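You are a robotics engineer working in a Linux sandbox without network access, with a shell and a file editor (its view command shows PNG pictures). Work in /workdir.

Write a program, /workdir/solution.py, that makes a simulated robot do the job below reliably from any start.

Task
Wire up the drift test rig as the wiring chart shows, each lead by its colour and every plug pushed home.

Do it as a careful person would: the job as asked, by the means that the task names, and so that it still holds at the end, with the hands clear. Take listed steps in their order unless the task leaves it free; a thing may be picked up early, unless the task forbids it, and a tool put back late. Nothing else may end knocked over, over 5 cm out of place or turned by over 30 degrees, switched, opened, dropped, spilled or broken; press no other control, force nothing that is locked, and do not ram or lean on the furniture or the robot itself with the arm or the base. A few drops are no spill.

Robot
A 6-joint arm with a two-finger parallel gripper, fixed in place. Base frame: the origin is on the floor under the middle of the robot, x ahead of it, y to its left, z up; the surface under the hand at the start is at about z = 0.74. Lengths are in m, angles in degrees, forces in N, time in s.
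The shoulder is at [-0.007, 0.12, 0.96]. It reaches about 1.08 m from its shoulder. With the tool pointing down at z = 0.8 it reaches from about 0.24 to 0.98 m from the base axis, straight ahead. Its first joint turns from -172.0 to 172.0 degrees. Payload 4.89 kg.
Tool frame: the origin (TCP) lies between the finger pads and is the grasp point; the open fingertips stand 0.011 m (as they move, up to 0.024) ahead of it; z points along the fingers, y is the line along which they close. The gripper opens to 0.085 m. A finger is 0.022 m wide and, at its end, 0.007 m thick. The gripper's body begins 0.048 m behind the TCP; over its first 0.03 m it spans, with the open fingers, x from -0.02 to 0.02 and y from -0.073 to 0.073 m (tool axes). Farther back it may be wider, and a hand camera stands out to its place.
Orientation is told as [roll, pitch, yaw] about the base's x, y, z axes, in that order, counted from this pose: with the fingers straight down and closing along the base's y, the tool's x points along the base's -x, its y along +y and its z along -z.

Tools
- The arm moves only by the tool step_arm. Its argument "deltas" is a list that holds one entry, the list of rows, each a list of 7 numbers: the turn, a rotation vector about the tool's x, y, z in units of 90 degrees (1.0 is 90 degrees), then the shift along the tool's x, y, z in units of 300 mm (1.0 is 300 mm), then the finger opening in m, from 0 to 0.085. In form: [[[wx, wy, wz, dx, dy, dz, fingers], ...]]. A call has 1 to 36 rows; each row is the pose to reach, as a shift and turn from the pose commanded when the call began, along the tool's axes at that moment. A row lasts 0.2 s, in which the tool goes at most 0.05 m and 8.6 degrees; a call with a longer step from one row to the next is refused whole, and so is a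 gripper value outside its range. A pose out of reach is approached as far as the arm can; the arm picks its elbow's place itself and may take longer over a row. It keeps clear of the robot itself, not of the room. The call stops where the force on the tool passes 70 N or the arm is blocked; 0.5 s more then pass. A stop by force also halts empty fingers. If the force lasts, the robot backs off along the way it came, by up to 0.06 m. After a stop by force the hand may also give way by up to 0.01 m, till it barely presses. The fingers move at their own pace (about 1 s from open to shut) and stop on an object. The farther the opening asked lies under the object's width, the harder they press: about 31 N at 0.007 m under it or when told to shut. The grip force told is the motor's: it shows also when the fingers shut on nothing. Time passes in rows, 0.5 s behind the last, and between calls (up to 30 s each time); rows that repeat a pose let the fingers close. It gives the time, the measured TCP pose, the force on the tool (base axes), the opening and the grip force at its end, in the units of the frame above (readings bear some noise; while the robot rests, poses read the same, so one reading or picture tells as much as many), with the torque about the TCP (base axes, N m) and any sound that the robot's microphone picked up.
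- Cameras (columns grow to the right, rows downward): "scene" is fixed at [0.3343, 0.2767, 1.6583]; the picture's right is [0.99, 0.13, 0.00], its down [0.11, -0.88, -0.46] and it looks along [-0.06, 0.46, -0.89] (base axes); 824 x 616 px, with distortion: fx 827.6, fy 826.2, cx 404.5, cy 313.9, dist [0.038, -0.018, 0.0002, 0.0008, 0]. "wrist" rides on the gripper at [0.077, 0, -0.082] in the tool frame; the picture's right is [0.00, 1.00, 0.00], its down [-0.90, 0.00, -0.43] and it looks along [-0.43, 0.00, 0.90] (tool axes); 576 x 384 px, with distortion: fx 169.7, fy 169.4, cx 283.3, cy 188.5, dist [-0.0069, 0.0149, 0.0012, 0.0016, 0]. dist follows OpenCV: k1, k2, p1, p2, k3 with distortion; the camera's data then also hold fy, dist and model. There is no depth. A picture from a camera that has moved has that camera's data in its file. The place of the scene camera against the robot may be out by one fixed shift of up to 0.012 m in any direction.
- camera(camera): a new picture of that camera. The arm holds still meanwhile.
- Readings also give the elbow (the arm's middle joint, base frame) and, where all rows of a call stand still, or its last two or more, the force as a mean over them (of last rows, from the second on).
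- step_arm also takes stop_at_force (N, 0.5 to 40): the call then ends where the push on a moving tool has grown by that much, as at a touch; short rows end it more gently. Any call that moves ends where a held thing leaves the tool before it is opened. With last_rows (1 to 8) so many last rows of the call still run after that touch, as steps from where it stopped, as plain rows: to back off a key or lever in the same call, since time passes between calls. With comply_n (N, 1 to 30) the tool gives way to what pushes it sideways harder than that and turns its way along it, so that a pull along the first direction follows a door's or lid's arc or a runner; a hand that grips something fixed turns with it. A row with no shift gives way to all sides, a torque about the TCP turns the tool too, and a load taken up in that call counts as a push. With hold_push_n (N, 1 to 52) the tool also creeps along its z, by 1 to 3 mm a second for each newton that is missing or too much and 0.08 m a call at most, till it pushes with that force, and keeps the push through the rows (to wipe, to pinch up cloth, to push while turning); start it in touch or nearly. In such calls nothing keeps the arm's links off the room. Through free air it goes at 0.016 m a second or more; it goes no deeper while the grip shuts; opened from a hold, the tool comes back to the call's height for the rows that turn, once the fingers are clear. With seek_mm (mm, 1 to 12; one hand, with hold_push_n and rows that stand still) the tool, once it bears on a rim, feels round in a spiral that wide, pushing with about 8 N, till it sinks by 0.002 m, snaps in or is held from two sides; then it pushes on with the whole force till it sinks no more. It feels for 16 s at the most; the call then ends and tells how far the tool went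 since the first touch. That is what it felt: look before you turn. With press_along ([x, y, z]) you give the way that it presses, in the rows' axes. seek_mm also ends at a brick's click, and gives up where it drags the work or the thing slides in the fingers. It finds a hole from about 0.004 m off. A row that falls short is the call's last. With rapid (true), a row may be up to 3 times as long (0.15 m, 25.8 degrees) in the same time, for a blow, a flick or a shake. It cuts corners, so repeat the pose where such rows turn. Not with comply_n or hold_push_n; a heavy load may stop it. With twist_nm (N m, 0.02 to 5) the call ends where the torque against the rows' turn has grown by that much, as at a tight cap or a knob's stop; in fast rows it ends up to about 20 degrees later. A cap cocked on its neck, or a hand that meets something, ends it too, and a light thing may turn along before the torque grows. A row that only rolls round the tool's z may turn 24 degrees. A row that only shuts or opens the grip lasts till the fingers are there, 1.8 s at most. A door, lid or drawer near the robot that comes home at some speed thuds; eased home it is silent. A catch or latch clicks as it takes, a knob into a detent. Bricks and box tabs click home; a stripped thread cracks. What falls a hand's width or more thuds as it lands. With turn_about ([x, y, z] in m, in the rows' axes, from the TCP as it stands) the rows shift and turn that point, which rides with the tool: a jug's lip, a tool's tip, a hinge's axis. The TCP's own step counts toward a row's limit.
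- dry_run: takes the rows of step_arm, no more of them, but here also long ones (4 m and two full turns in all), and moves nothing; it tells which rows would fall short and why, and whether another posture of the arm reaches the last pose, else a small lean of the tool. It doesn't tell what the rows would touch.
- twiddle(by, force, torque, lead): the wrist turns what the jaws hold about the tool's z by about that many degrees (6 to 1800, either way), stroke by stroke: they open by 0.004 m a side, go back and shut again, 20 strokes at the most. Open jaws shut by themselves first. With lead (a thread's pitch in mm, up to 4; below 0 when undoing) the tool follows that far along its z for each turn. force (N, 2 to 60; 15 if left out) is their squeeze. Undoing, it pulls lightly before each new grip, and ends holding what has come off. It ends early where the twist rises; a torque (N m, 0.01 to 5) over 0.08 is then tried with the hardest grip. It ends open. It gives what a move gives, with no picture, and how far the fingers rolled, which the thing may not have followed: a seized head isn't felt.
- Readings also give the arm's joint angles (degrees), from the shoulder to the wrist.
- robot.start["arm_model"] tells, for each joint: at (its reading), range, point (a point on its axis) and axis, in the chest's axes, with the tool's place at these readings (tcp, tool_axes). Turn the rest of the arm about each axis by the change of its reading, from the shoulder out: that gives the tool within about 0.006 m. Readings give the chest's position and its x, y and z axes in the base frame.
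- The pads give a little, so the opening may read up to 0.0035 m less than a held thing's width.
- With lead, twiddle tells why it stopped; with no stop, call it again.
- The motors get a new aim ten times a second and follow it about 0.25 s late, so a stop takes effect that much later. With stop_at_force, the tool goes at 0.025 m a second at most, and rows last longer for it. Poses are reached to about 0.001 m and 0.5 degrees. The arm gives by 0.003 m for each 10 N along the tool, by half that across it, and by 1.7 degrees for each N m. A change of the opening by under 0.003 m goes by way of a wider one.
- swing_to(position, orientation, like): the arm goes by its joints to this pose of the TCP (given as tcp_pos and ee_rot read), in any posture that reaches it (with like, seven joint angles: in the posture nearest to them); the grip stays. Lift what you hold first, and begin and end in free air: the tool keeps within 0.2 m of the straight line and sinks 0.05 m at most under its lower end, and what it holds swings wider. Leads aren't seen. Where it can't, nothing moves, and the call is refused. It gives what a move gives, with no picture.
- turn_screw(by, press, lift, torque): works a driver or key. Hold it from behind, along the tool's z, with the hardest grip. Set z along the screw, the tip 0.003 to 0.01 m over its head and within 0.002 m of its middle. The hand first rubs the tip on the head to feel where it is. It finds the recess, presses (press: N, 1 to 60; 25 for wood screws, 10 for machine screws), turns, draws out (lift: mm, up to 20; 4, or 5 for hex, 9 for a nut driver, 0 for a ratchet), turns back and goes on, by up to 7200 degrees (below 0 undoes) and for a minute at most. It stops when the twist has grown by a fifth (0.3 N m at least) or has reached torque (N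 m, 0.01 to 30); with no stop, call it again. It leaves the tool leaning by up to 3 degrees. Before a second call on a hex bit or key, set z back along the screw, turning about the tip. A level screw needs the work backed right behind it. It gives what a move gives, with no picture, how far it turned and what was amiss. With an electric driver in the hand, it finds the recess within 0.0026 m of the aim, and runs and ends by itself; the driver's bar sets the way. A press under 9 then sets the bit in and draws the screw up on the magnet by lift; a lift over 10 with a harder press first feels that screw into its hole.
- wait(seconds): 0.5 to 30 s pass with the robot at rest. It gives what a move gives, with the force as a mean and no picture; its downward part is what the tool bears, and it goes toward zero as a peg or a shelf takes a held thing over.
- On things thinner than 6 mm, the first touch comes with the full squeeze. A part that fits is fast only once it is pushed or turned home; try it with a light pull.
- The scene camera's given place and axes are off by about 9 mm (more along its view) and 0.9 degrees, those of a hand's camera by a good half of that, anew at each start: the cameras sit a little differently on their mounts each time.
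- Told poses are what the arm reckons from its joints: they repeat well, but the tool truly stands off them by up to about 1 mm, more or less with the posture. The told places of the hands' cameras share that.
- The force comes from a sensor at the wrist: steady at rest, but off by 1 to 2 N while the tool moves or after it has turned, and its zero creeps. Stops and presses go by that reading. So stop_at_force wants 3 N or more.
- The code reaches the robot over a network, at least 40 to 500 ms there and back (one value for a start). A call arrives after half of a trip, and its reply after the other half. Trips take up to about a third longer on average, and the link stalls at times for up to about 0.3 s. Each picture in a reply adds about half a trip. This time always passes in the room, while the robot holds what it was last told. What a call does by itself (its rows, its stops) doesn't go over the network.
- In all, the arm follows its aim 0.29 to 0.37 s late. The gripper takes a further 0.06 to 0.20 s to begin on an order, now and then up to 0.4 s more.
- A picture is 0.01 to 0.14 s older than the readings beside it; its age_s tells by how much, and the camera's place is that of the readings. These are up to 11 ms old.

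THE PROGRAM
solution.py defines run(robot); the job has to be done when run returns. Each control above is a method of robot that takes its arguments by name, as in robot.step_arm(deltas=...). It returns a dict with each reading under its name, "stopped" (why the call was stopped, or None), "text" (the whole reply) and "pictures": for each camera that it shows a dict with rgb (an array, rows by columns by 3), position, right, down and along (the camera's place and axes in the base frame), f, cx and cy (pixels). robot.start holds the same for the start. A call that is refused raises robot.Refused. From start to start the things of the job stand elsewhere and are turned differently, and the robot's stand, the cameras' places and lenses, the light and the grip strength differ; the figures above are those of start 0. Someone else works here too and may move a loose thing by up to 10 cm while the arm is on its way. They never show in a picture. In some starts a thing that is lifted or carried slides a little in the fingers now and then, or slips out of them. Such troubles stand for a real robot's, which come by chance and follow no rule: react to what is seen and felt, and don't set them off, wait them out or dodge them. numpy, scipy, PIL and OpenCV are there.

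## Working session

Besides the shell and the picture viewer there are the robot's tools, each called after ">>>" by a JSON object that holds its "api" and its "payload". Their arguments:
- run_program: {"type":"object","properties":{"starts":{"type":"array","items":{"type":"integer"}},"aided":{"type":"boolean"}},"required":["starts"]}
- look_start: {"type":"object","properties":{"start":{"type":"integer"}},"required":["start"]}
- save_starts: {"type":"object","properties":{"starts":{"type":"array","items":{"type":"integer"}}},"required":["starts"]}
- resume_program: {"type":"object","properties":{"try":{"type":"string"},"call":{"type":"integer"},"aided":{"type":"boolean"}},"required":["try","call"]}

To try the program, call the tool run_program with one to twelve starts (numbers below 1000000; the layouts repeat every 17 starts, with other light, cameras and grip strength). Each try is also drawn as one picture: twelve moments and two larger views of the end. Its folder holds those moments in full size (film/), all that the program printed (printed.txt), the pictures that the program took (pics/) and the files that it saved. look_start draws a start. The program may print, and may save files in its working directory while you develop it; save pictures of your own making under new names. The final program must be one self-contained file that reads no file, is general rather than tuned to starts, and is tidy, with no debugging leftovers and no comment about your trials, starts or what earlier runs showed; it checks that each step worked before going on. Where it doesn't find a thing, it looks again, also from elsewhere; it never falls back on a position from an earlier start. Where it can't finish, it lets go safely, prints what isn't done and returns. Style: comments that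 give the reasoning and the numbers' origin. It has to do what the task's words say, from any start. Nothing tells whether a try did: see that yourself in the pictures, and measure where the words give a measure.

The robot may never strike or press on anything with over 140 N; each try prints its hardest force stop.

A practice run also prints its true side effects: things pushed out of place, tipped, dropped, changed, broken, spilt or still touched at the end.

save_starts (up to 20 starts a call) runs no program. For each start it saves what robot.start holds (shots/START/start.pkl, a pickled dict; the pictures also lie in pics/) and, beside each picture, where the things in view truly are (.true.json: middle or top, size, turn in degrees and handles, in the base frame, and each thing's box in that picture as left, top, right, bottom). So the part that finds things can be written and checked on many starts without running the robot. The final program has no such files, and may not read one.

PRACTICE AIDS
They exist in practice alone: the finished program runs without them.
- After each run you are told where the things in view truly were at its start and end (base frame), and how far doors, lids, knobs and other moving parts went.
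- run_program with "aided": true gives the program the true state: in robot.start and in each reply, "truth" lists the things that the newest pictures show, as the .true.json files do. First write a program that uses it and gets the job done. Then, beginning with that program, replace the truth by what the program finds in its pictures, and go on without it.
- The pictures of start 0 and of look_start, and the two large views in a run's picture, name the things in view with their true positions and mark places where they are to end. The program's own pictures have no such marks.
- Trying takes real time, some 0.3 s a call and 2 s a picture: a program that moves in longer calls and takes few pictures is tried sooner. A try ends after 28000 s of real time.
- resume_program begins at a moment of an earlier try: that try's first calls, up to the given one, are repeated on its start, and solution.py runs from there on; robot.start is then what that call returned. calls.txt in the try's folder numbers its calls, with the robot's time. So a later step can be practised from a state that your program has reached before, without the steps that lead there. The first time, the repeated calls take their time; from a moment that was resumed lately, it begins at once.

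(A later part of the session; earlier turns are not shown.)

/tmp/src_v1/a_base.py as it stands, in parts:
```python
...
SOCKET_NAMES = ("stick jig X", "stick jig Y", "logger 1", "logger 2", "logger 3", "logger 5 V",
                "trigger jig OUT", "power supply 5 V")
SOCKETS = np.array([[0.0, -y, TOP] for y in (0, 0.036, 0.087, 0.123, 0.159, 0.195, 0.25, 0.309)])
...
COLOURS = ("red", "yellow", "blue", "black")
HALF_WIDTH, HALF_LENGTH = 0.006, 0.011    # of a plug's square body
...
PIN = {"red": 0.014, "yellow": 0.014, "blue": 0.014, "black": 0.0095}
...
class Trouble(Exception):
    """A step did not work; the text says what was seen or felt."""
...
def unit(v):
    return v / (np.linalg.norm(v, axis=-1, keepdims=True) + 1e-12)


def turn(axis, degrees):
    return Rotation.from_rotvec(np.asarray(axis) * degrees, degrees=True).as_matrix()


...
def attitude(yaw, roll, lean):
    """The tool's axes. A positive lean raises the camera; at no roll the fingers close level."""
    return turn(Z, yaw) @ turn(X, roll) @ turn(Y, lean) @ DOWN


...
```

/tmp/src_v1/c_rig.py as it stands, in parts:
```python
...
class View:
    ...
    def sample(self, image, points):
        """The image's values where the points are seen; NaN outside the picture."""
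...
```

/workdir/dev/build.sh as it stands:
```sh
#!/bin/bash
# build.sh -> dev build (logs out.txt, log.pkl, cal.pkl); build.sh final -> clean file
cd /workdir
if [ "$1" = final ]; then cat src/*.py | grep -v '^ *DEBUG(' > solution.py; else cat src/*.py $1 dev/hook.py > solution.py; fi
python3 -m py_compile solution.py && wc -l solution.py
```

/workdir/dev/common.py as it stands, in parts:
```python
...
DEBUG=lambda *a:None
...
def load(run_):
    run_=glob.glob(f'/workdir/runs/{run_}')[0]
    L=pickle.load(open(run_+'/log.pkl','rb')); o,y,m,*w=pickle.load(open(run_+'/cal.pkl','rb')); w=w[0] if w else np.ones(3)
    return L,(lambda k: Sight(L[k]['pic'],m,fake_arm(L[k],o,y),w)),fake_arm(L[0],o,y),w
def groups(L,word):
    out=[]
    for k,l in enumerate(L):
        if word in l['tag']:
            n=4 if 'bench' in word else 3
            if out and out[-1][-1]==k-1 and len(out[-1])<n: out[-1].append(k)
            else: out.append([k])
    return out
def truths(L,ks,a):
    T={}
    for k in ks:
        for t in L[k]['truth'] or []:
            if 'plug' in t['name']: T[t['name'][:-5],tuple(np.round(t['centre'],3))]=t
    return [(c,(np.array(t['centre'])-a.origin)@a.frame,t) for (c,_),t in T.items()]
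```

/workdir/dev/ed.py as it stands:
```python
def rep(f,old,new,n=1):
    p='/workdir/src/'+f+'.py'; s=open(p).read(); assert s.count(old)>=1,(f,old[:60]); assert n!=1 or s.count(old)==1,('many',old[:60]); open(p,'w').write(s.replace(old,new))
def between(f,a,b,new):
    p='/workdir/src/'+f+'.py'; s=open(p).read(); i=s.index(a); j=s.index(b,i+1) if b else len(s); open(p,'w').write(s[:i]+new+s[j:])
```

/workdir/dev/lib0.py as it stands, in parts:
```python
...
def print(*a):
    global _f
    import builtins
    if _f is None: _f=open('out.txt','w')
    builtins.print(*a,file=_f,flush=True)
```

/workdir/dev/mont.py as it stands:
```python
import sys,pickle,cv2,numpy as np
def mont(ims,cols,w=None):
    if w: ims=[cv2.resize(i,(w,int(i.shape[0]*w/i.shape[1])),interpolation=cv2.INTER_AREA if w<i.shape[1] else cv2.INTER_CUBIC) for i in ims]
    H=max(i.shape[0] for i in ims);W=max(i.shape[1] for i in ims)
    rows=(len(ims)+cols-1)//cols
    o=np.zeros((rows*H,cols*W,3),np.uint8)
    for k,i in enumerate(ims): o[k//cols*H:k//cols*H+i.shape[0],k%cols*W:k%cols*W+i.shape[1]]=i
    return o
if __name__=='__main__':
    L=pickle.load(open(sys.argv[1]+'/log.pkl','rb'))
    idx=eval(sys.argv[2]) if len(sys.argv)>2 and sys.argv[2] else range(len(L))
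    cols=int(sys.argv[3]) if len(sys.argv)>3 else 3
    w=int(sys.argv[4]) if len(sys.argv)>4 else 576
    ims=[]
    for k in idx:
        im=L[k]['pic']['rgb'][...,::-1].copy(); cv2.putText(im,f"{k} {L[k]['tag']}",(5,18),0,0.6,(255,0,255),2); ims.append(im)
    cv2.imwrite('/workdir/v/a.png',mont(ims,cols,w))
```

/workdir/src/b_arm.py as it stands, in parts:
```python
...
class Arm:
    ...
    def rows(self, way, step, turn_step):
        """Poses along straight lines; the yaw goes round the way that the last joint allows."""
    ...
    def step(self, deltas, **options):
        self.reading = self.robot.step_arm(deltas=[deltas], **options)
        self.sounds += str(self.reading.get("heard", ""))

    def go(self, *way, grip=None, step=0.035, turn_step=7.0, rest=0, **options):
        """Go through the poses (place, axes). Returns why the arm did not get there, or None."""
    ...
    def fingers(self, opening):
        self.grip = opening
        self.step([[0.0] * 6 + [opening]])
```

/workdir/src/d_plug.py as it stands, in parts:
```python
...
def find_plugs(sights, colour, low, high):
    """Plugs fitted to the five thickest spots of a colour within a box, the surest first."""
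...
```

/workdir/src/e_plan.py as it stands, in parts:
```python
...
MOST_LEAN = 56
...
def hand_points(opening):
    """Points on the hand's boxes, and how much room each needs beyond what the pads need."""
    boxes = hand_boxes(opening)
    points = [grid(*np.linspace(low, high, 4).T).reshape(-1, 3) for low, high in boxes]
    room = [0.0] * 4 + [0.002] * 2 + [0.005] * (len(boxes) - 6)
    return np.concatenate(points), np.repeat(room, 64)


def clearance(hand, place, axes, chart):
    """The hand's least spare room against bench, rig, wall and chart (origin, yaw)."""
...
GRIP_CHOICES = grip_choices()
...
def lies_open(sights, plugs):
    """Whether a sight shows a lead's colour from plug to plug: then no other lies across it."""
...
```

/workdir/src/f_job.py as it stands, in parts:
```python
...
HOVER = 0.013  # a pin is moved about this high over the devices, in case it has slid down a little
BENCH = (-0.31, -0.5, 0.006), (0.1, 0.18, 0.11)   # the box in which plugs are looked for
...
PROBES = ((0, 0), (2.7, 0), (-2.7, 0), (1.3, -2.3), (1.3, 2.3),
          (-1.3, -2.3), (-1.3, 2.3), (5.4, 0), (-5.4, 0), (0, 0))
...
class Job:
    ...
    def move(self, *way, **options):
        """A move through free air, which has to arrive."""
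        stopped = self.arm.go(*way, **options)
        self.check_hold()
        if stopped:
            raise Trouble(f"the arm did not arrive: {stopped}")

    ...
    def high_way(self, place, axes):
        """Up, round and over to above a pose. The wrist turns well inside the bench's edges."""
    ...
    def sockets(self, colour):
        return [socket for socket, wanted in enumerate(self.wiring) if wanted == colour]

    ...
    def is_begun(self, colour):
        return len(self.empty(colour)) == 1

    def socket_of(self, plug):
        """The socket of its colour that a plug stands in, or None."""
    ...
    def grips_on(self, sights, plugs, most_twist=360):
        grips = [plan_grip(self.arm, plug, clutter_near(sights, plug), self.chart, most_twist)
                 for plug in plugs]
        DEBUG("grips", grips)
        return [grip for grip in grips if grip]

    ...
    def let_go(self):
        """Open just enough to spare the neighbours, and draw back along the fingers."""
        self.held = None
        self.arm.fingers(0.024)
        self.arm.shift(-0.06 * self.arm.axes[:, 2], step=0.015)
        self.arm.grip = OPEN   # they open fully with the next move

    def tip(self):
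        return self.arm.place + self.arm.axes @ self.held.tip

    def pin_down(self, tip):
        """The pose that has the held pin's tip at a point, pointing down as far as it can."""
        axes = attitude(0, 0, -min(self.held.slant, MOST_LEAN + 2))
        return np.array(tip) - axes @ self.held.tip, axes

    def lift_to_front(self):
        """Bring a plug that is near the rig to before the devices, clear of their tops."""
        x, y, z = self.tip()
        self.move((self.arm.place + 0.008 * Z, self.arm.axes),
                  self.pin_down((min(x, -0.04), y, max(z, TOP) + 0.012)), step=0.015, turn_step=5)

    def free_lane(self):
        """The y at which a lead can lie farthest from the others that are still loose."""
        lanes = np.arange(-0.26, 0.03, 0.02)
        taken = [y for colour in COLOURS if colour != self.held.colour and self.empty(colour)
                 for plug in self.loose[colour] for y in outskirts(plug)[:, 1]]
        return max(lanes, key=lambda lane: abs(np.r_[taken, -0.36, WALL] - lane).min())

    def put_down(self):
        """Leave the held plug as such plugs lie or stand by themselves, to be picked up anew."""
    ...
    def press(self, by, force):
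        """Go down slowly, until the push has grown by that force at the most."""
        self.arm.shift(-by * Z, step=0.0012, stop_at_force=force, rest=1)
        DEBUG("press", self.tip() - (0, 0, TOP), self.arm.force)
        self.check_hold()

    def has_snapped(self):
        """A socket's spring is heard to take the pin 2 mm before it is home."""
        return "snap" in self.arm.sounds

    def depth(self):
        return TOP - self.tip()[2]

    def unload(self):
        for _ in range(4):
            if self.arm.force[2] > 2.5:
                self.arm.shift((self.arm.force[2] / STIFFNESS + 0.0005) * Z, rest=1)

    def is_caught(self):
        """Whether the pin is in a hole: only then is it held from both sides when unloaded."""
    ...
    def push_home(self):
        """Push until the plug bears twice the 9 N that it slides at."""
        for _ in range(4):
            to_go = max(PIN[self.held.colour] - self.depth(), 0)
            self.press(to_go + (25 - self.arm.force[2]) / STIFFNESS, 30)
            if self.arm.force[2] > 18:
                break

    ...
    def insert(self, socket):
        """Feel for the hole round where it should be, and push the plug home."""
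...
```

View /workdir/v/a.png

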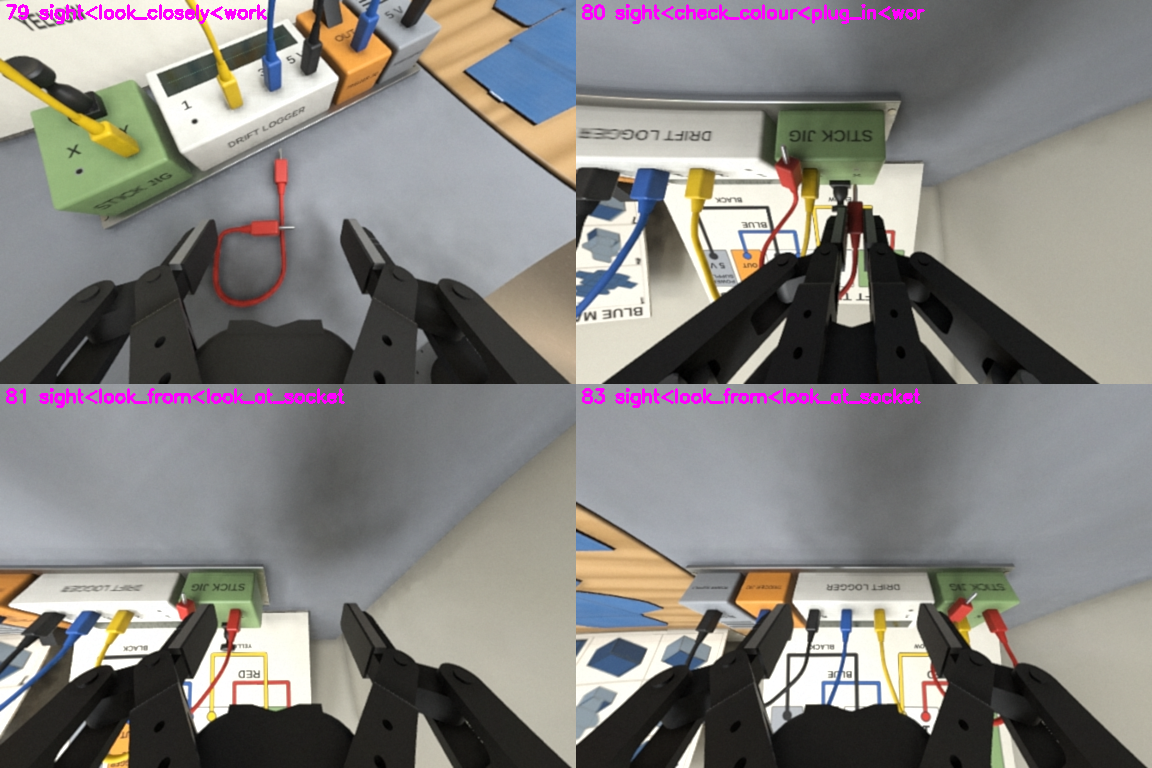

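```bash
cd /workdir && cat > /tmp/e.py <<'EOF'
import sys; sys.path.insert(0,'/workdir/dev')
from ed import rep, between
A='b_arm'; J='f_job'; P='e_plan'
between(P,'def lies_open','def outskirts','''def buried(sights, plug, plugs):
    """The share of a lead that has to come out from under others when that plug is lifted.

    Where another lies across it, its colour falls into two patches, one at each of its plugs.
    """
    shares = []
    for sight, other in itertools.product(sights, plugs):
        _, patches = cv2.connectedComponents(np.uint8(sight.maps[plug.colour] > 0.2))
        near, far = sight.sample(np.float32(patches), np.array([plug.middle, other.middle]))
        if np.linalg.norm(other.middle - plug.middle) > 0.01 and near * far > 0:
            if near == far:
                return 0.0
            shares.append(np.mean(patches[np.isin(patches, (round(near), round(far)))] == round(far)))
    return np.median(shares) if shares else 0.3


''')
rep(J,'''                ranked.append((grip.cost - 10 * on_rig + 6 * (not lies_open(sights, plugs))
''','''                ranked.append((grip.cost - 15 * on_rig + 25 * buried(sights, grip.plug, plugs)
''')
rep(J,'''            for grip in self.grips_on(sights, plugs):
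''','''            standing = [plug for plug in plugs if self.socket_of(plug) is not None]
            for grip in self.grips_on(sights, standing or plugs):
''')
rep(J,'''        # The pads centre the plug and turn it into the plane between them. Touching down shows
        # that it then sits about 1.3 mm farther along the fingers than it was seen.
        middle = (plug.middle - self.arm.place) @ self.arm.axes * (1, 0, 1) + 0.0013 * Z
        pin = unit(plug.axes[:, 2] @ self.arm.axes * (1, 0, 1))
''','''        # The pads centre the plug and turn it into the plane between them. Touching down shows
        # that it then sticks out a good mm farther than it was seen to.
        pin = unit(plug.axes[:, 2] @ self.arm.axes * (1, 0, 1))
        middle = (plug.middle - self.arm.place) @ self.arm.axes * (1, 0, 1) + 0.0007 * (pin + Z)
''')
between(J,'    def put_down(self):','    # Plugging in','''    def put_down(self):
        """Leave the held plug as such plugs lie or stand by themselves, to be picked up anew."""
        colour = self.held.colour
        if self.tip()[0] > -0.03 or self.is_begun(colour):
            self.lift_to_front()
        if self.is_begun(colour):
            place, axes = self.pin_down((-0.04, SOCKETS[self.sockets(colour), 1].mean(), 0.002))
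            while clearance(hand_points(AJAR), place, axes, self.chart) < 0.002:
                place = place + 0.001 * (Z - X)
            self.move((np.r_[place[:2], self.arm.place[2]], axes), step=0.015)
        else:
            axes = attitude(160, 0, min(90 - self.held.slant, MOST_LEAN))
            place = (-0.06, self.free_lane(), HALF_WIDTH + 0.002) - axes @ self.held.tip
            self.move(*self.high_way(place, axes))
            self.move((place + 0.04 * Z, axes), step=0.015)
        self.arm.go((place, axes), step=0.004, stop_at_force=4)
        self.let_go()

''')
rep(J,'self.arm.fingers(0.024)','self.arm.fingers(AJAR)')
rep(J,'self.arm.fingers(0.018)','self.arm.fingers(NARROW)')
rep(P,'(0.024, 0.018))','(AJAR, NARROW))')
rep(P,'(opening < 0.02)','(opening == NARROW)')
rep(P,'for opening in {choice[5] for choice in GRIP_CHOICES}}','for opening in (AJAR, NARROW)}')
rep('a_base','OPEN = 0.085\n','OPEN, AJAR, NARROW = 0.085, 0.024, 0.018      # the last two leave a plug 6 and 3 mm a side\n')
between(J,'    def seat(self, socket):','    def first_socket','''    def withdraw(self):
        self.move((self.arm.place + (max(self.depth(), 0) + 0.008) * Z, self.arm.axes), step=0.002)

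    def seat(self, socket):
        """Push a pin that has sunk in until it has snapped and is home, or else draw it out."""
        self.push_home()
        for _ in range(2):
            if self.has_snapped() or not self.is_caught():
                break
            # A plug held askew by 5 degrees jams half way. Let loose, it stands straight.
            self.arm.fingers(NARROW)
            self.arm.go(self.pin_down(np.r_[SOCKETS[socket, :2], self.tip()[2]]))
            self.arm.fingers(0.0)
            self.push_home()
        if not self.has_snapped():
            self.withdraw()
            raise Trouble(f"the {self.held.colour} plug does not snap into {SOCKET_NAMES[socket]}")

    def find_hole(self, socket):
        """Feel round where the hole should be, until the pin has sunk in."""
        gripped, slid = self.held, 0.0
        for x, y in PROBES:
            # A tip that is off along x has mostly swung there, by about 1.5 degrees for each mm.
            off = (x / 1000, y / 1000, -slid) @ self.arm.axes
            self.held = gripped._replace(tip=gripped.tip + off, slant=gripped.slant - 1.5 * x)
            self.move(self.pin_down(SOCKETS[socket] + HOVER * Z), step=0.005)
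            self.arm.go(self.pin_down(SOCKETS[socket] + 0.003 * Z), step=0.003, stop_at_force=5,
                        rest=1)
            DEBUG("hover", self.tip() - SOCKETS[socket], self.arm.force)
            # The arm gives, so of 12 mm the tip goes 9 into a hole, but only 3 to the top.
            before = self.depth()
            self.press(0.012, 14)
            if self.has_snapped() or self.depth() - before > 0.006:
                return
            self.unload()
            slid += max(-self.depth(), 0)
            self.withdraw()
        raise Trouble(f"the {gripped.colour} plug does not find the hole of {SOCKET_NAMES[socket]}")

''')
between(J,'            self.push_home()\n            if self.depth() < PIN','        elif grip.slant','''            self.push_home()
            if self.depth() < PIN[colour] - 0.002:
                self.seat(socket)
''')
rep(J,'''            self.insert(socket)
''','''            self.find_hole(socket)
            self.seat(socket)
''')
EOF
python3 /tmp/e.py && dev/build.sh; cat > /tmp/v.py <<'EOF'
exec(open('/workdir/dev/common.py').read())
for r in ('011_start17','010_start0','007_start0','011_start20','011_start26'):
  L,S,a,w=load(r)
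  for g in groups(L,'look_at_bench')[:3]:
    s=[S(k) for k in g]; T=truths(L,g,a); out=[]
    for c in COLOURS:
        ps=[p for p in find_plugs(s,c,*BENCH)[:2] if p.score>.5 and p.middle[2]<0.03]
        out+= [f"{c[:3]} y{p.middle[1]*1000:.0f} {buried(s,p,ps):.2f}" for p in ps]
    print(r,g[0],out)
EOF
python3 /tmp/v.py; grep -h "> press" runs/011*/out.txt | awk '{print}' | wc -l; for d in runs/011*; do grep -A2 "> hover" $d/out.txt | grep "> hover\|> press" ; done | python3 -c "
import sys,re
h=None;R=[]
for l in sys.stdin:
    v=[float(x) for x in re.findall(r'-?\d+\.\d*',l)]
    if 'hover' in l: h=v
    else: R.append((round((h[2]-v[2])*1000,1),v[5]))
print(sorted(R))"
```

```text
1334 solution.py
011_start17 6 ['red y-65 0.62', 'red y-118 0.38', 'yel y-313 0.00', 'yel y-267 0.00', 'blu y17 0.32', 'blu y-28 0.68', 'bla y-159 0.00', 'bla y-204 0.00']
011_start17 21 ['red y-65 0.62', 'red y-119 0.38', 'blu y17 0.31', 'blu y-28 0.69', 'bla y-159 0.00', 'bla y-204 0.00']
011_start17 36 ['red y-65 0.62', 'red y-118 0.38', 'blu y17 0.31', 'blu y-28 0.69']
010_start0 6 ['red y-65 0.62', 'red y-118 0.38', 'yel y-313 0.00', 'yel y-268 0.00', 'blu y17 0.31', 'blu y-28 0.69', 'bla y-159 0.00', 'bla y-204 0.00']
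010_start0 21 ['red y-65 0.62', 'red y-119 0.38', 'blu y17 0.31', 'blu y-28 0.69', 'bla y-159 0.00', 'bla y-204 0.00']
010_start0 36 ['red y-64 0.62', 'red y-118 0.38', 'blu y17 0.31', 'blu y-28 0.69']
007_start0 8 ['red y-65 0.62', 'red y-119 0.38', 'yel y-313 0.00', 'yel y-267 0.00', 'blu y17 0.31', 'blu y-28 0.69', 'bla y-159 0.00', 'bla y-204 0.00']
007_start0 29 ['yel y-313 0.00', 'yel y-267 0.00', 'blu y-3 0.00', 'blu y-22 0.00', 'bla y-159 0.00', 'bla y-204 0.00']
007_start0 43 ['yel y-81 0.30', 'blu y-3 0.00', 'blu y-21 0.00', 'bla y-159 0.00', 'bla y-204 0.00']
011_start20 6 ['red y-100 0.00', 'red y-146 0.00', 'yel y-301 0.00', 'yel y-260 0.00', 'blu y14 0.00', 'blu y-29 0.00', 'bla y-276 0.00', 'bla y-231 0.00']
011_start20 21 ['yel y-300 0.00', 'yel y-261 0.00', 'blu y14 0.00', 'blu y-29 0.00', 'bla y-276 0.00', 'bla y-231 0.00']
011_start20 36 ['blu y15 0.00', 'blu y-29 0.00', 'bla y-276 0.00', 'bla y-231 0.00']
011_start26 6 ['red y-97 0.00', 'red y-143 0.00', 'yel y-303 0.00', 'yel y-257 0.00', 'blu y12 0.00', 'blu y-32 0.00', 'bla y-263 0.00', 'bla y-217 0.00']
011_start26 21 ['yel y-303 0.00', 'yel y-257 0.00', 'blu y13 0.00', 'blu y-32 0.00', 'bla y-263 0.00', 'bla y-217 0.00']
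011_start26 36 ['blu y12 0.00', 'blu y-32 0.00', 'bla y-263 0.00', 'bla y-217 0.00']
221
[(0.1, 2.5), (1.2, 2.0), (2.1, 0.9), (2.7, 1.5), (3.0, 0.8), (3.6, 1.2), (4.1, 2.1), (4.2, 12.6), (4.3, 11.9), (4.9, 11.6), (5.0, 12.1), (5.3, 11.5), (5.4, 10.8), (5.7, 8.9), (6.4, 8.3), (6.7, 7.8), (6.7, 8.9), (7.0, 7.5), (7.1, 7.4), (7.2, 8.7), (7.4, 7.2), (7.7, 7.6), (7.8, 5.9), (7.9, 5.7), (8.0, 6.5), (8.0, 8.8), (8.1, 6.9), (8.1, 8.0), (8.1, 8.4), (8.4, 8.4), (8.7, 6.1), (8.8, 3.7), (9.0, 3.6), (9.2, 3.3), (9.2, 3.4), (9.3, 3.4), (9.3, 3.6), (9.4, 5.4), (9.5, 3.2), (9.6, 3.1), (9.6, 3.9), (9.7, 4.3), (9.7, 4.7), (9.7, 5.4), (9.8, 2.9), (9.8, 3.3), (9.8, 3.6), (9.8, 4.8), (9.9, 2.2), (9.9, 2.8), (9.9, 3.3), (9.9, 3.5), (9.9, 4.4), (10.0, 2.6), (10.0, 3.1), (10.0, 3.7), (10.0, 3.8), (10.0, 4.0), (10.0, 4.0), (10.0, 4.3), (10.1, 3.3), (10.2, 2.6), (10.2, 3.0), (10.2, 3.5), (10.3, 1.8), (10.3, 2.1), (10.3, 3.1), (10.3, 3.2), (10.3, 3.3), (10.3, 4.3), (10.4, 2.7), (10.5, 2.5), (10.5, 4.0), (10.7, 3.1), (10.7, 3.9), (10.7, 4.1), (10.7, 4.2), (10.8, 1.8), (11.2, 3.5), (11.8, 0.2), (11.8, 0.3), (12.1, -0.4)]
```

```bash
cd /workdir && for d in runs/011*; do grep -A2 "> hover" $d/out.txt | grep "> hover\|> press" ; done | python3 -c "
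import sys,re
h=None;R=[]
for l in sys.stdin:
    v=[float(x) for x in re.findall(r'-?\d+\.?\d*',l)]
    if 'hover' in l: h=v
    elif len(v)>9 and (h[2]-v[2])<0.0085: R.append((round((h[2]-v[2])*1000,1),v[5],'true depth',round(-v[2]*1000-v[8],1),'tilt',v[9]))
for r in sorted(R): print(*r)"
```

```text
0.1 2.5 true depth 1.1 tilt 23.0
1.2 2.0 true depth 0.1 tilt 2.0
2.1 0.9 true depth -1.0 tilt 9.0
2.7 1.5 true depth -1.0 tilt 12.0
3.0 0.8 true depth 0.2 tilt 6.0
3.6 1.2 true depth 0.6 tilt 1.0
4.1 2.1 true depth -0.1 tilt 5.0
4.2 12.6 true depth 1.8 tilt 4.0
4.3 11.9 true depth 0.6 tilt 5.0
4.9 11.6 true depth 2.1 tilt 28.0
5.0 12.1 true depth 0.9 tilt 1.0
5.3 11.5 true depth 3.2 tilt 33.0
5.4 10.8 true depth 3.2 tilt 29.0
5.7 8.9 true depth 3.1 tilt 34.0
6.4 8.3 true depth 3.1 tilt 34.0
6.7 7.8 true depth 4.1 tilt 1.0
6.7 8.9 true depth 5.5 tilt 1.0
7.0 7.5 true depth 5.6 tilt 3.0
7.1 7.4 true depth 4.5 tilt 1.0
7.2 8.7 true depth 5.3 tilt 3.0
7.4 7.2 true depth 4.3 tilt 1.0
7.7 7.6 true depth 3.9 tilt 2.0
7.8 5.9 true depth 4.0 tilt 1.0
7.9 5.7 true depth 4.3 tilt 1.0
8.0 6.5 true depth 4.4 tilt 1.0
8.0 8.8 true depth 3.9 tilt 2.0
8.1 6.9 true depth 2.8 tilt 1.0
8.1 8.0 true depth 4.5 tilt 4.0
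8.1 8.4 true depth 4.1 tilt 3.0
8.4 8.4 true depth 3.9 tilt 3.0
```

```bash
cd /workdir && cat > /tmp/e.py <<'EOF'
import sys; sys.path.insert(0,'/workdir/dev')
from ed import rep, between
A='b_arm'; J='f_job'; P='e_plan'
rep(J,'so of 12 mm the tip goes 9 into a hole','so of 15 mm the tip goes some 11 into a hole')
rep(J,'self.press(0.012, 14)','self.press(0.015, 14)')
rep(J,'before > 0.006','before > 0.007')
rep(J,'- 15 * on_rig + 25 *','- 22 * on_rig + 40 *')
rep(P,'''            shares.append(np.mean(patches[np.isin(patches, (round(near), round(far)))] == round(far)))
''','''            sizes = np.bincount(patches.ravel())[[round(near), round(far)]]
            shares.append(sizes[1] / sizes.sum())
''')
EOF
python3 /tmp/e.py; cat > dev/faults.py <<'EOF'

# dev only: injected slips and slides
_rng=[None]; _left=[3]
_carry=Job.carry
def _faulty_carry(self,socket):
    if _rng[0] is None: _rng[0]=np.random.default_rng(int(abs(self.mount[0])*1e9))
    r=_rng[0]; u=r.random(); a=self.arm; begun=self.is_begun(self.held.colour)
    if _left[0] and u<(0.2 if begun else 0.45):
        _left[0]-=1; budget=[int(r.integers(2,14 if begun else 42))]; step=a.step
        def bad(deltas,**o):
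            if len(deltas)<budget[0]: budget[0]-=len(deltas); return step(deltas,**o)
            k=max(budget[0],1); rows=deltas[:k]+[d[:6]+[0.03] for d in (deltas[k:k+2] or deltas[-1:])]
            step(rows[:36],**o); step([[0.0]*6+[0.03]]); print('INJECT slip',self.held.colour,'begun' if begun else 'first',(self.tip()*1000).round()); step([[0.0]*6+[0.0]]); a.reading['stopped']='left'
        a.step=bad
        try: _carry(self,socket)
        finally: del a.step
    elif _left[0] and u>0.85:
        _left[0]-=1; ang=r.uniform(6,25)*r.choice([-1,1]); d=r.normal(0,0.002,3)*(1,0,1); c=np.array([-0.003,0,0.018])
        if self.held.slant+ang>56: ang=-ang
        self.held=self.held._replace(tip=c+turn(Y,ang)@(self.held.tip-c)+d,slant=self.held.slant+ang); print('INJECT slide',self.held.colour,round(ang),d)
        _carry(self,socket)
    else: _carry(self,socket)
Job.carry=_faulty_carry
EOF
cat > dev/sum.sh <<'EOF'
#!/bin/bash
# short account of runs
for d in /workdir/runs/$1; do echo "== $(basename $d)"; grep -v '^   \.\|^  > \(plugs\|grips\|press\|seating\|buried\|held\|ranked\|colour\|cal\|gap . 0.00[012]\)\|^chart' $d/out.txt | grep -v "{'heard': 'snap'}\|! .*press<find_hole" | sed -E "s/the (.*) plug is home in /OK \1 /; s/  > hover .*tilt / hov/; s/  > hover .*/ hov/; s/  > caught.*/ hovC/; s/  > gap (.) (......).*/gap\1=\2/; s/(stick|trigger) jig //; s/power supply/PS/; s/logger/L/; s/^   ! (#[0-9]+) t=[0-9.]+ (step<)?([a-z_]+<[a-z_]+)[^ ]* .* F (\[[^]]*\]) w ([0-9.]+) .* q7 [-0-9.]+ (stopped in row [0-9]+: )?/  ! \1 \3 F\4 w\5 /; s/the force on the tool changed by.*aske/guard/" | cut -c1-${2:-140} | awk '/^(OK| hov|gap)/{printf "%s; ",$0; n=1; next}{if(n)print ""; n=0; print}'; done
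EOF
dev/build.sh dev/faults.py
```

```text
1358 solution.py
```

>>> {"api": "run_program", "payload": {"starts": [34,35,37,41,44,47], "aided": true}}

```text
start 34: the program ran to its end; ended at 958 s after 531 calls; force stops 0; side effects: none; picture: runs/013_start34/film.png
truly, at the start (base frame, m): red lead middle [0.238, 0.657, 0.744]; red plug middle [0.282, 0.717, 0.747], turned -56.0 degrees; red plug middle [0.314, 0.672, 0.746], turned -61.0 degrees; yellow lead middle [0.391, 0.519, 0.743]; yellow plug middle [0.433, 0.581, 0.746], turned -52.0 degrees; yellow plug middle [0.461, 0.545, 0.746], turned -52.0 degrees; blue lead middle [0.217, 0.703, 0.745]; blue plug middle [0.227, 0.779, 0.746], turned -24.0 degrees; blue plug middle [0.267, 0.756, 0.746], turned -24.0 degrees; black lead middle [0.288, 0.577, 0.743]; black plug middle [0.333, 0.634, 0.746], turned -57.0 degrees; black plug middle [0.358, 0.596, 0.746], turned -57.0 degrees; blue mailer left inner wall middle [0.535, 0.463, 0.741], turned to -0.0 degrees (shut 90.0, open 0.0)
truly, at the end (base frame, m): red lead middle [0.341, 0.806, 0.864]; red plug middle [0.367, 0.771, 0.796], turned 135.0 degrees; red plug middle [0.306, 0.832, 0.796], turned 135.0 degrees; yellow lead middle [0.365, 0.78, 0.865]; yellow plug middle [0.393, 0.745, 0.796], turned 135.0 degrees; yellow plug middle [0.331, 0.807, 0.796], turned 135.0 degrees; blue lead middle [0.445, 0.685, 0.863]; blue plug middle [0.419, 0.72, 0.796], turned -46.0 degrees; blue plug middle [0.483, 0.655, 0.796], turned -134.0 degrees; black lead middle [0.5, 0.672, 0.849]; black plug middle [0.525, 0.614, 0.798], turned 135.0 degrees; black plug middle [0.444, 0.695, 0.798], turned 134.0 degrees; blue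 mailer left inner wall middle [0.535, 0.463, 0.741], turned to 0.0 degrees (shut 90.0, open 0.0); blue mailer left wall top middle [0.562, 0.436, 0.741], turned to -0.0 degrees (shut 90.0, open 0.0); blue mailer left outer wall middle [0.59, 0.409, 0.741], turned to -0.0 degrees (shut 90.0, open 0.0); wiring chart middle [0.534, 0.906, 0.873], turned -43.0 degrees
truly, parts that move: blue mailer left inner wall turns from 90 (shut) to 0 (open) degrees: -0 at the start, -0 to -0 on the way, 0 at the end; blue mailer left wall top turns from 90 (shut) to 0 (open) degrees: -0 at the start, -0 to -0 on the way, -0 at the end; blue mailer left outer wall turns from 90 (shut) to 0 (open) degrees: -0 at the start, -0 to -0 on the way, -0 at the end; blue mailer left back ear turns from 90 (shut) to 0 (open) degrees: 0 at the start, 0 to 0 on the way, 0 at the end; door lever turns from 0 (shut) to 40 (open) degrees: -0 at the start, -0 to -0 on the way, -0 at the end; blue mailer left front ear turns from 90 (shut) to 0 (open) degrees: -0 at the start, -0 to -0 on the way, -0 at the end; blue mailer left lid wing turns from 90 (shut) to 0 (open) degrees: 0 at the start, 0 to 0 on the way, 0 at the end; blue mailer lid turns from 90 (shut) to 0 (open) degrees: -0 at the start, -0 to -0 on the way, -0 at the end

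start 35: the program ran to its end; ended at 663 s after 409 calls; force stops 0; side effects: none; picture: runs/013_start35/film.png
truly, at the start (base frame, m): red lead middle [0.411, 0.664, 0.743]; red plug middle [0.463, 0.718, 0.746], turned -62.0 degrees; red plug middle [0.485, 0.677, 0.746], turned -62.0 degrees; yellow lead middle [0.528, 0.517, 0.743]; yellow plug middle [0.564, 0.582, 0.746], turned -47.0 degrees; yellow plug middle [0.596, 0.548, 0.746], turned -47.0 degrees; blue lead middle [0.325, 0.753, 0.743]; blue plug middle [0.379, 0.805, 0.746], turned -64.0 degrees; blue plug middle [0.399, 0.763, 0.746], turned -64.0 degrees; black lead middle [0.47, 0.586, 0.743]; black plug middle [0.506, 0.65, 0.746], turned -48.0 degrees; black plug middle [0.537, 0.615, 0.746], turned -48.0 degrees; blue mailer left front ear middle [0.682, 0.337, 0.741], turned to -0.0 degrees (shut 90.0, open 0.0); blue mailer left inner wall middle [0.677, 0.463, 0.741], turned to -0.0 degrees (shut 90.0, open 0.0); blue mailer left wall top middle [0.704, 0.436, 0.741], turned to -0.0 degrees (shut 90.0, open 0.0); blue mailer left outer wall middle [0.731, 0.409, 0.741], turned to -0.0 degrees (shut 90.0, open 0.0)
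truly, at the end (base frame, m): red lead middle [0.482, 0.805, 0.864]; red plug middle [0.509, 0.771, 0.796], turned 135.0 degrees; red plug middle [0.448, 0.832, 0.796], turned 134.0 degrees; yellow lead middle [0.504, 0.776, 0.864]; yellow plug middle [0.534, 0.745, 0.796], turned 45.0 degrees; yellow plug middle [0.473, 0.807, 0.795], turned 135.0 degrees; blue lead middle [0.591, 0.687, 0.864]; blue plug middle [0.624, 0.656, 0.796], turned 136.0 degrees; blue plug middle [0.56, 0.72, 0.796], turned 135.0 degrees; black lead middle [0.63, 0.658, 0.862]; black plug middle [0.666, 0.614, 0.798], turned 135.0 degrees; black plug middle [0.586, 0.694, 0.798], turned 136.0 degrees; blue mailer left inner wall middle [0.677, 0.463, 0.741], turned to -0.0 degrees (shut 90.0, open 0.0); blue mailer left wall top middle [0.704, 0.436, 0.741], turned to -0.0 degrees (shut 90.0, open 0.0); blue mailer left outer wall middle [0.731, 0.409, 0.741], turned to -0.0 degrees (shut 90.0, open 0.0); wiring chart middle [0.676, 0.905, 0.873], turned -45.0 degrees
truly, parts that move: blue mailer left front ear turns from 90 (shut) to 0 (open) degrees: -0 at the start, -0 to -0 on the way, -0 at the end; blue mailer left inner wall turns from 90 (shut) to 0 (open) degrees: -0 at the start, -0 to -0 on the way, -0 at the end; blue mailer left wall top turns from 90 (shut) to 0 (open) degrees: -0 at the start, -0 to -0 on the way, -0 at the end; blue mailer left outer wall turns from 90 (shut) to 0 (open) degrees: -0 at the start, -0 to -0 on the way, -0 at the end; blue mailer left back ear turns from 90 (shut) to 0 (open) degrees: 0 at the start, 0 to 0 on the way, 0 at the end; blue mailer left lid wing turns from 90 (shut) to 0 (open) degrees: 0 at the start, 0 to 0 on the way, 0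 at the end; blue mailer lid turns from 90 (shut) to 0 (open) degrees: -0 at the start, -0 to -0 on the way, -0 at the end; blue mailer back wall turns from 90 (shut) to 0 (open) degrees: -0 at the start, -0 to -0 on the way, -0 at the end

start 37: the program ran to its end; ended at 668 s after 413 calls; force stops 0; side effects: none; picture: runs/013_start37/film.png
truly, at the start (base frame, m): red lead middle [0.253, 0.54, 0.743]; red plug middle [0.29, 0.605, 0.746], turned -48.0 degrees; red plug middle [0.321, 0.57, 0.746], turned -48.0 degrees; yellow lead middle [0.368, 0.38, 0.743]; yellow plug middle [0.365, 0.455, 0.746], turned -15.0 degrees; yellow plug middle [0.409, 0.442, 0.746], turned -15.0 degrees; blue lead middle [0.19, 0.603, 0.743]; blue plug middle [0.2, 0.677, 0.746], turned -26.0 degrees; blue plug middle [0.242, 0.657, 0.746], turned -26.0 degrees; black lead middle [0.381, 0.489, 0.743]; black plug middle [0.413, 0.542, 0.746], turned -32.0 degrees; black plug middle [0.451, 0.517, 0.746], turned -32.0 degrees; blue mailer left front ear middle [0.541, 0.266, 0.741], turned to -0.0 degrees (shut 90.0, open 0.0); blue mailer left inner wall middle [0.535, 0.392, 0.741], turned to -0.0 degrees (shut 90.0, open 0.0); blue mailer left wall top middle [0.562, 0.365, 0.741], turned to -0.0 degrees (shut 90.0, open 0.0); blue mailer left outer wall middle [0.59, 0.338, 0.741], turned to -0.0 degrees (shut 90.0, open 0.0)
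truly, at the end (base frame, m): red lead middle [0.341, 0.735, 0.864]; red plug middle [0.368, 0.7, 0.796], turned 136.0 degrees; red plug middle [0.306, 0.761, 0.796], turned 135.0 degrees; yellow lead middle [0.365, 0.708, 0.865]; yellow plug middle [0.393, 0.675, 0.796], turned 135.0 degrees; yellow plug middle [0.332, 0.736, 0.796], turned 135.0 degrees; blue lead middle [0.454, 0.62, 0.864]; blue plug middle [0.483, 0.585, 0.796], turned 136.0 degrees; blue plug middle [0.419, 0.649, 0.796], turned 136.0 degrees; black lead middle [0.478, 0.572, 0.851]; black plug middle [0.444, 0.624, 0.798], turned 136.0 degrees; black plug middle [0.525, 0.543, 0.799], turned 138.0 degrees; blue mailer left inner wall middle [0.535, 0.392, 0.742], turned to -0.0 degrees (shut 90.0, open 0.0); blue mailer left wall top middle [0.562, 0.365, 0.742], turned to -0.0 degrees (shut 90.0, open 0.0); blue mailer left outer wall middle [0.59, 0.338, 0.742], turned to 0.0 degrees (shut 90.0, open 0.0); blue mailer left front ear middle [0.541, 0.266, 0.741], turned to -0.0 degrees (shut 90.0, open 0.0)
truly, parts that move: blue mailer left front ear turns from 90 (shut) to 0 (open) degrees: -0 at the start, -0 to -0 on the way, -0 at the end; blue mailer left inner wall turns from 90 (shut) to 0 (open) degrees: -0 at the start, -0 to -0 on the way, -0 at the end; blue mailer left wall top turns from 90 (shut) to 0 (open) degrees: -0 at the start, -0 to -0 on the way, -0 at the end; blue mailer left outer wall turns from 90 (shut) to 0 (open) degrees: -0 at the start, -0 to -0 on the way, 0 at the end; blue mailer left back ear turns from 90 (shut) to 0 (open) degrees: 0 at the start, 0 to 0 on the way, 0 at the end; blue mailer left lid wing turns from 90 (shut) to 0 (open) degrees: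 0 at the start, 0 to 0 on the way, 0 at the end

start 41: the program ran to its end; ended at 607 s after 363 calls; force stops 0; side effects: none; picture: runs/013_start41/film.png
truly, at the start (base frame, m): red lead middle [0.392, 0.568, 0.743]; red plug middle [0.433, 0.63, 0.746], turned -51.0 degrees; red plug middle [0.462, 0.594, 0.746], turned -51.0 degrees; yellow lead middle [0.548, 0.41, 0.743]; yellow plug middle [0.568, 0.482, 0.746], turned -34.0 degrees; yellow plug middle [0.606, 0.457, 0.746], turned -34.0 degrees; blue lead middle [0.329, 0.634, 0.743]; blue plug middle [0.364, 0.699, 0.746], turned -47.0 degrees; blue plug middle [0.396, 0.666, 0.746], turned -46.0 degrees; black lead middle [0.448, 0.497, 0.743]; black plug middle [0.484, 0.561, 0.746], turned -48.0 degrees; black plug middle [0.515, 0.526, 0.746], turned -48.0 degrees; blue mailer front wall middle [0.758, 0.189, 0.741], turned to 0.0 degrees (shut 90.0, open 0.0); blue mailer left front ear middle [0.682, 0.266, 0.741], turned to -0.0 degrees (shut 90.0, open 0.0); blue mailer right front ear middle [0.834, 0.114, 0.741], turned to -0.0 degrees (shut 90.0, open 0.0); blue mailer middle [0.819, 0.25, 0.741], turned -45.0 degrees
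truly, at the end (base frame, m): red lead middle [0.481, 0.734, 0.865]; red plug middle [0.509, 0.7, 0.796], turned 136.0 degrees; red plug middle [0.447, 0.761, 0.796], turned 135.0 degrees; yellow lead middle [0.502, 0.704, 0.865]; yellow plug middle [0.473, 0.736, 0.796], turned -44.0 degrees; yellow plug middle [0.535, 0.675, 0.796], turned -45.0 degrees; blue lead middle [0.596, 0.621, 0.864]; blue plug middle [0.624, 0.585, 0.795], turned 135.0 degrees; blue plug middle [0.56, 0.649, 0.796], turned 135.0 degrees; black lead middle [0.628, 0.585, 0.862]; black plug middle [0.665, 0.543, 0.798], turned 135.0 degrees; black plug middle [0.586, 0.624, 0.798], turned 135.0 degrees; blue mailer left inner wall middle [0.677, 0.392, 0.741], turned to -0.0 degrees (shut 90.0, open 0.0); blue mailer left wall top middle [0.704, 0.366, 0.741], turned to -0.0 degrees (shut 90.0, open 0.0); blue mailer left outer wall middle [0.731, 0.338, 0.741], turned to -0.0 degrees (shut 90.0, open 0.0); wiring chart middle [0.66, 0.845, 0.873], turned -47.0 degrees
truly, parts that move: blue mailer front wall turns from 90 (shut) to 0 (open) degrees: 0 at the start, 0 to 0 on the way, 0 at the end; blue mailer left front ear turns from 90 (shut) to 0 (open) degrees: -0 at the start, -0 to -0 on the way, -0 at the end; blue mailer right front ear turns from 90 (shut) to 0 (open) degrees: -0 at the start, -0 to -0 on the way, -0 at the end; blue mailer left inner wall turns from 90 (shut) to 0 (open) degrees: -0 at the start, -0 to -0 on the way, -0 at the end; blue mailer left wall top turns from 90 (shut) to 0 (open) degrees: -0 at the start, -0 to -0 on the way, -0 at the end; blue mailer left outer wall turns from 90 (shut) to 0 (open) degrees: -0 at the start, -0 to -0 on the way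, -0 at the end; door lever turns from 0 (shut) to 40 (open) degrees: -0 at the start, -0 to -0 on the way, -0 at the end; blue mailer left back ear turns from 90 (shut) to 0 (open) degrees: 0 at the start, 0 to 0 on the way, 0 at the end

start 44: the program ran to its end; ended at 761 s after 441 calls; force stops 0; side effects: none; picture: runs/013_start44/film.png
truly, at the start (base frame, m): red lead middle [0.311, 0.583, 0.743]; red plug middle [0.334, 0.654, 0.746], turned -36.0 degrees; red plug middle [0.372, 0.627, 0.746], turned -36.0 degrees; yellow lead middle [0.403, 0.43, 0.743]; yellow plug middle [0.416, 0.503, 0.746], turned -27.0 degrees; yellow plug middle [0.457, 0.482, 0.746], turned -27.0 degrees; blue lead middle [0.213, 0.698, 0.743]; blue plug middle [0.241, 0.767, 0.746], turned -40.0 degrees; blue plug middle [0.276, 0.738, 0.746], turned -39.0 degrees; black lead middle [0.373, 0.544, 0.743]; black plug middle [0.408, 0.608, 0.746], turned -47.0 degrees; black plug middle [0.439, 0.575, 0.746], turned -47.0 degrees; blue mailer left front ear middle [0.576, 0.301, 0.741], turned to -0.0 degrees (shut 90.0, open 0.0); blue mailer left inner wall middle [0.571, 0.428, 0.741], turned to -0.0 degrees (shut 90.0, open 0.0); blue mailer left wall top middle [0.598, 0.401, 0.741], turned to -0.0 degrees (shut 90.0, open 0.0); blue mailer left outer wall middle [0.625, 0.373, 0.741], turned to -0.0 degrees (shut 90.0, open 0.0)
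truly, at the end (base frame, m): red lead middle [0.376, 0.77, 0.864]; red plug middle [0.403, 0.736, 0.796], turned 135.0 degrees; red plug middle [0.341, 0.797, 0.796], turned 135.0 degrees; yellow lead middle [0.401, 0.744, 0.864]; yellow plug middle [0.428, 0.71, 0.796], turned 135.0 degrees; yellow plug middle [0.367, 0.771, 0.796], turned 134.0 degrees; blue lead middle [0.488, 0.655, 0.864]; blue plug middle [0.518, 0.62, 0.796], turned 135.0 degrees; blue plug middle [0.454, 0.684, 0.796], turned 134.0 degrees; black lead middle [0.524, 0.623, 0.862]; black plug middle [0.56, 0.579, 0.798], turned 135.0 degrees; black plug middle [0.48, 0.659, 0.798], turned 136.0 degrees; blue mailer left inner wall middle [0.571, 0.428, 0.741], turned to -0.0 degrees (shut 90.0, open 0.0); blue mailer left wall top middle [0.598, 0.401, 0.741], turned to -0.0 degrees (shut 90.0, open 0.0); blue mailer left outer wall middle [0.625, 0.373, 0.741], turned to -0.0 degrees (shut 90.0, open 0.0); blue mailer left front ear middle [0.576, 0.301, 0.741], turned to -0.0 degrees (shut 90.0, open 0.0)
truly, parts that move: blue mailer left front ear turns from 90 (shut) to 0 (open) degrees: -0 at the start, -0 to -0 on the way, -0 at the end; blue mailer left inner wall turns from 90 (shut) to 0 (open) degrees: -0 at the start, -0 to -0 on the way, -0 at the end; blue mailer left wall top turns from 90 (shut) to 0 (open) degrees: -0 at the start, -0 to -0 on the way, -0 at the end; blue mailer left outer wall turns from 90 (shut) to 0 (open) degrees: -0 at the start, -0 to -0 on the way, -0 at the end; blue mailer left back ear turns from 90 (shut) to 0 (open) degrees: 0 at the start, 0 to 0 on the way, 0 at the end; door lever turns from 0 (shut) to 40 (open) degrees: -0 at the start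, -0 to -0 on the way, -0 at the end; blue mailer left lid wing turns from 90 (shut) to 0 (open) degrees: 0 at the start, 0 to 0 on the way, 0 at the end

start 47: the program ran to its end; ended at 784 s after 415 calls; force stops 0; side effects: none; picture: runs/013_start47/film.png
truly, at the start (base frame, m): red lead middle [0.41, 0.511, 0.743]; red plug middle [0.455, 0.57, 0.746], turned -54.0 degrees; red plug middle [0.48, 0.532, 0.746], turned -55.0 degrees; yellow lead middle [0.57, 0.4, 0.743]; yellow plug middle [0.604, 0.467, 0.746], turned -45.0 degrees; yellow plug middle [0.636, 0.434, 0.746], turned -45.0 degrees; blue lead middle [0.395, 0.576, 0.743]; blue plug middle [0.389, 0.65, 0.746], turned -14.0 degrees; blue plug middle [0.434, 0.64, 0.746], turned -13.0 degrees; black lead middle [0.528, 0.441, 0.743]; black plug middle [0.532, 0.513, 0.746], turned -22.0 degrees; black plug middle [0.575, 0.496, 0.746], turned -22.0 degrees; door lever middle [0.047, 0.644, 1.021], turned to -0.0 degrees (shut 0.0, open 40.0)
truly, at the end (base frame, m): red lead middle [0.518, 0.701, 0.864]; red plug middle [0.544, 0.665, 0.796], turned 134.0 degrees; red plug middle [0.483, 0.726, 0.796], turned 133.0 degrees; yellow lead middle [0.543, 0.673, 0.865]; yellow plug middle [0.57, 0.639, 0.796], turned 135.0 degrees; yellow plug middle [0.508, 0.701, 0.796], turned 135.0 degrees; blue lead middle [0.63, 0.584, 0.864]; blue plug middle [0.66, 0.55, 0.796], turned 135.0 degrees; blue plug middle [0.595, 0.614, 0.796], turned 137.0 degrees; black lead middle [0.665, 0.552, 0.862]; black plug middle [0.701, 0.508, 0.798], turned 135.0 degrees; black plug middle [0.621, 0.588, 0.798], turned 136.0 degrees; blue mailer left inner wall middle [0.712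, 0.357, 0.741], turned to -0.0 degrees (shut 90.0, open 0.0); blue mailer left wall top middle [0.739, 0.33, 0.741], turned to -0.0 degrees (shut 90.0, open 0.0); blue mailer left outer wall middle [0.766, 0.303, 0.741], turned to -0.0 degrees (shut 90.0, open 0.0); blue mailer left front ear middle [0.718, 0.231, 0.741], turned to -0.0 degrees (shut 90.0, open 0.0)
truly, parts that move: door lever turns from 0 (shut) to 40 (open) degrees: -0 at the start, -0 to -0 on the way, -0 at the end; blue mailer left inner wall turns from 90 (shut) to 0 (open) degrees: -0 at the start, -0 to -0 on the way, -0 at the end; blue mailer left wall top turns from 90 (shut) to 0 (open) degrees: -0 at the start, -0 to -0 on the way, -0 at the end; blue mailer left outer wall turns from 90 (shut) to 0 (open) degrees: -0 at the start, -0 to -0 on the way, -0 at the end; blue mailer left back ear turns from 90 (shut) to 0 (open) degrees: 0 at the start, 0 to 0 on the way, 0 at the end; blue mailer left front ear turns from 90 (shut) to 0 (open) degrees: -0 at the start, -0 to -0 on the way, -0 at the end
```

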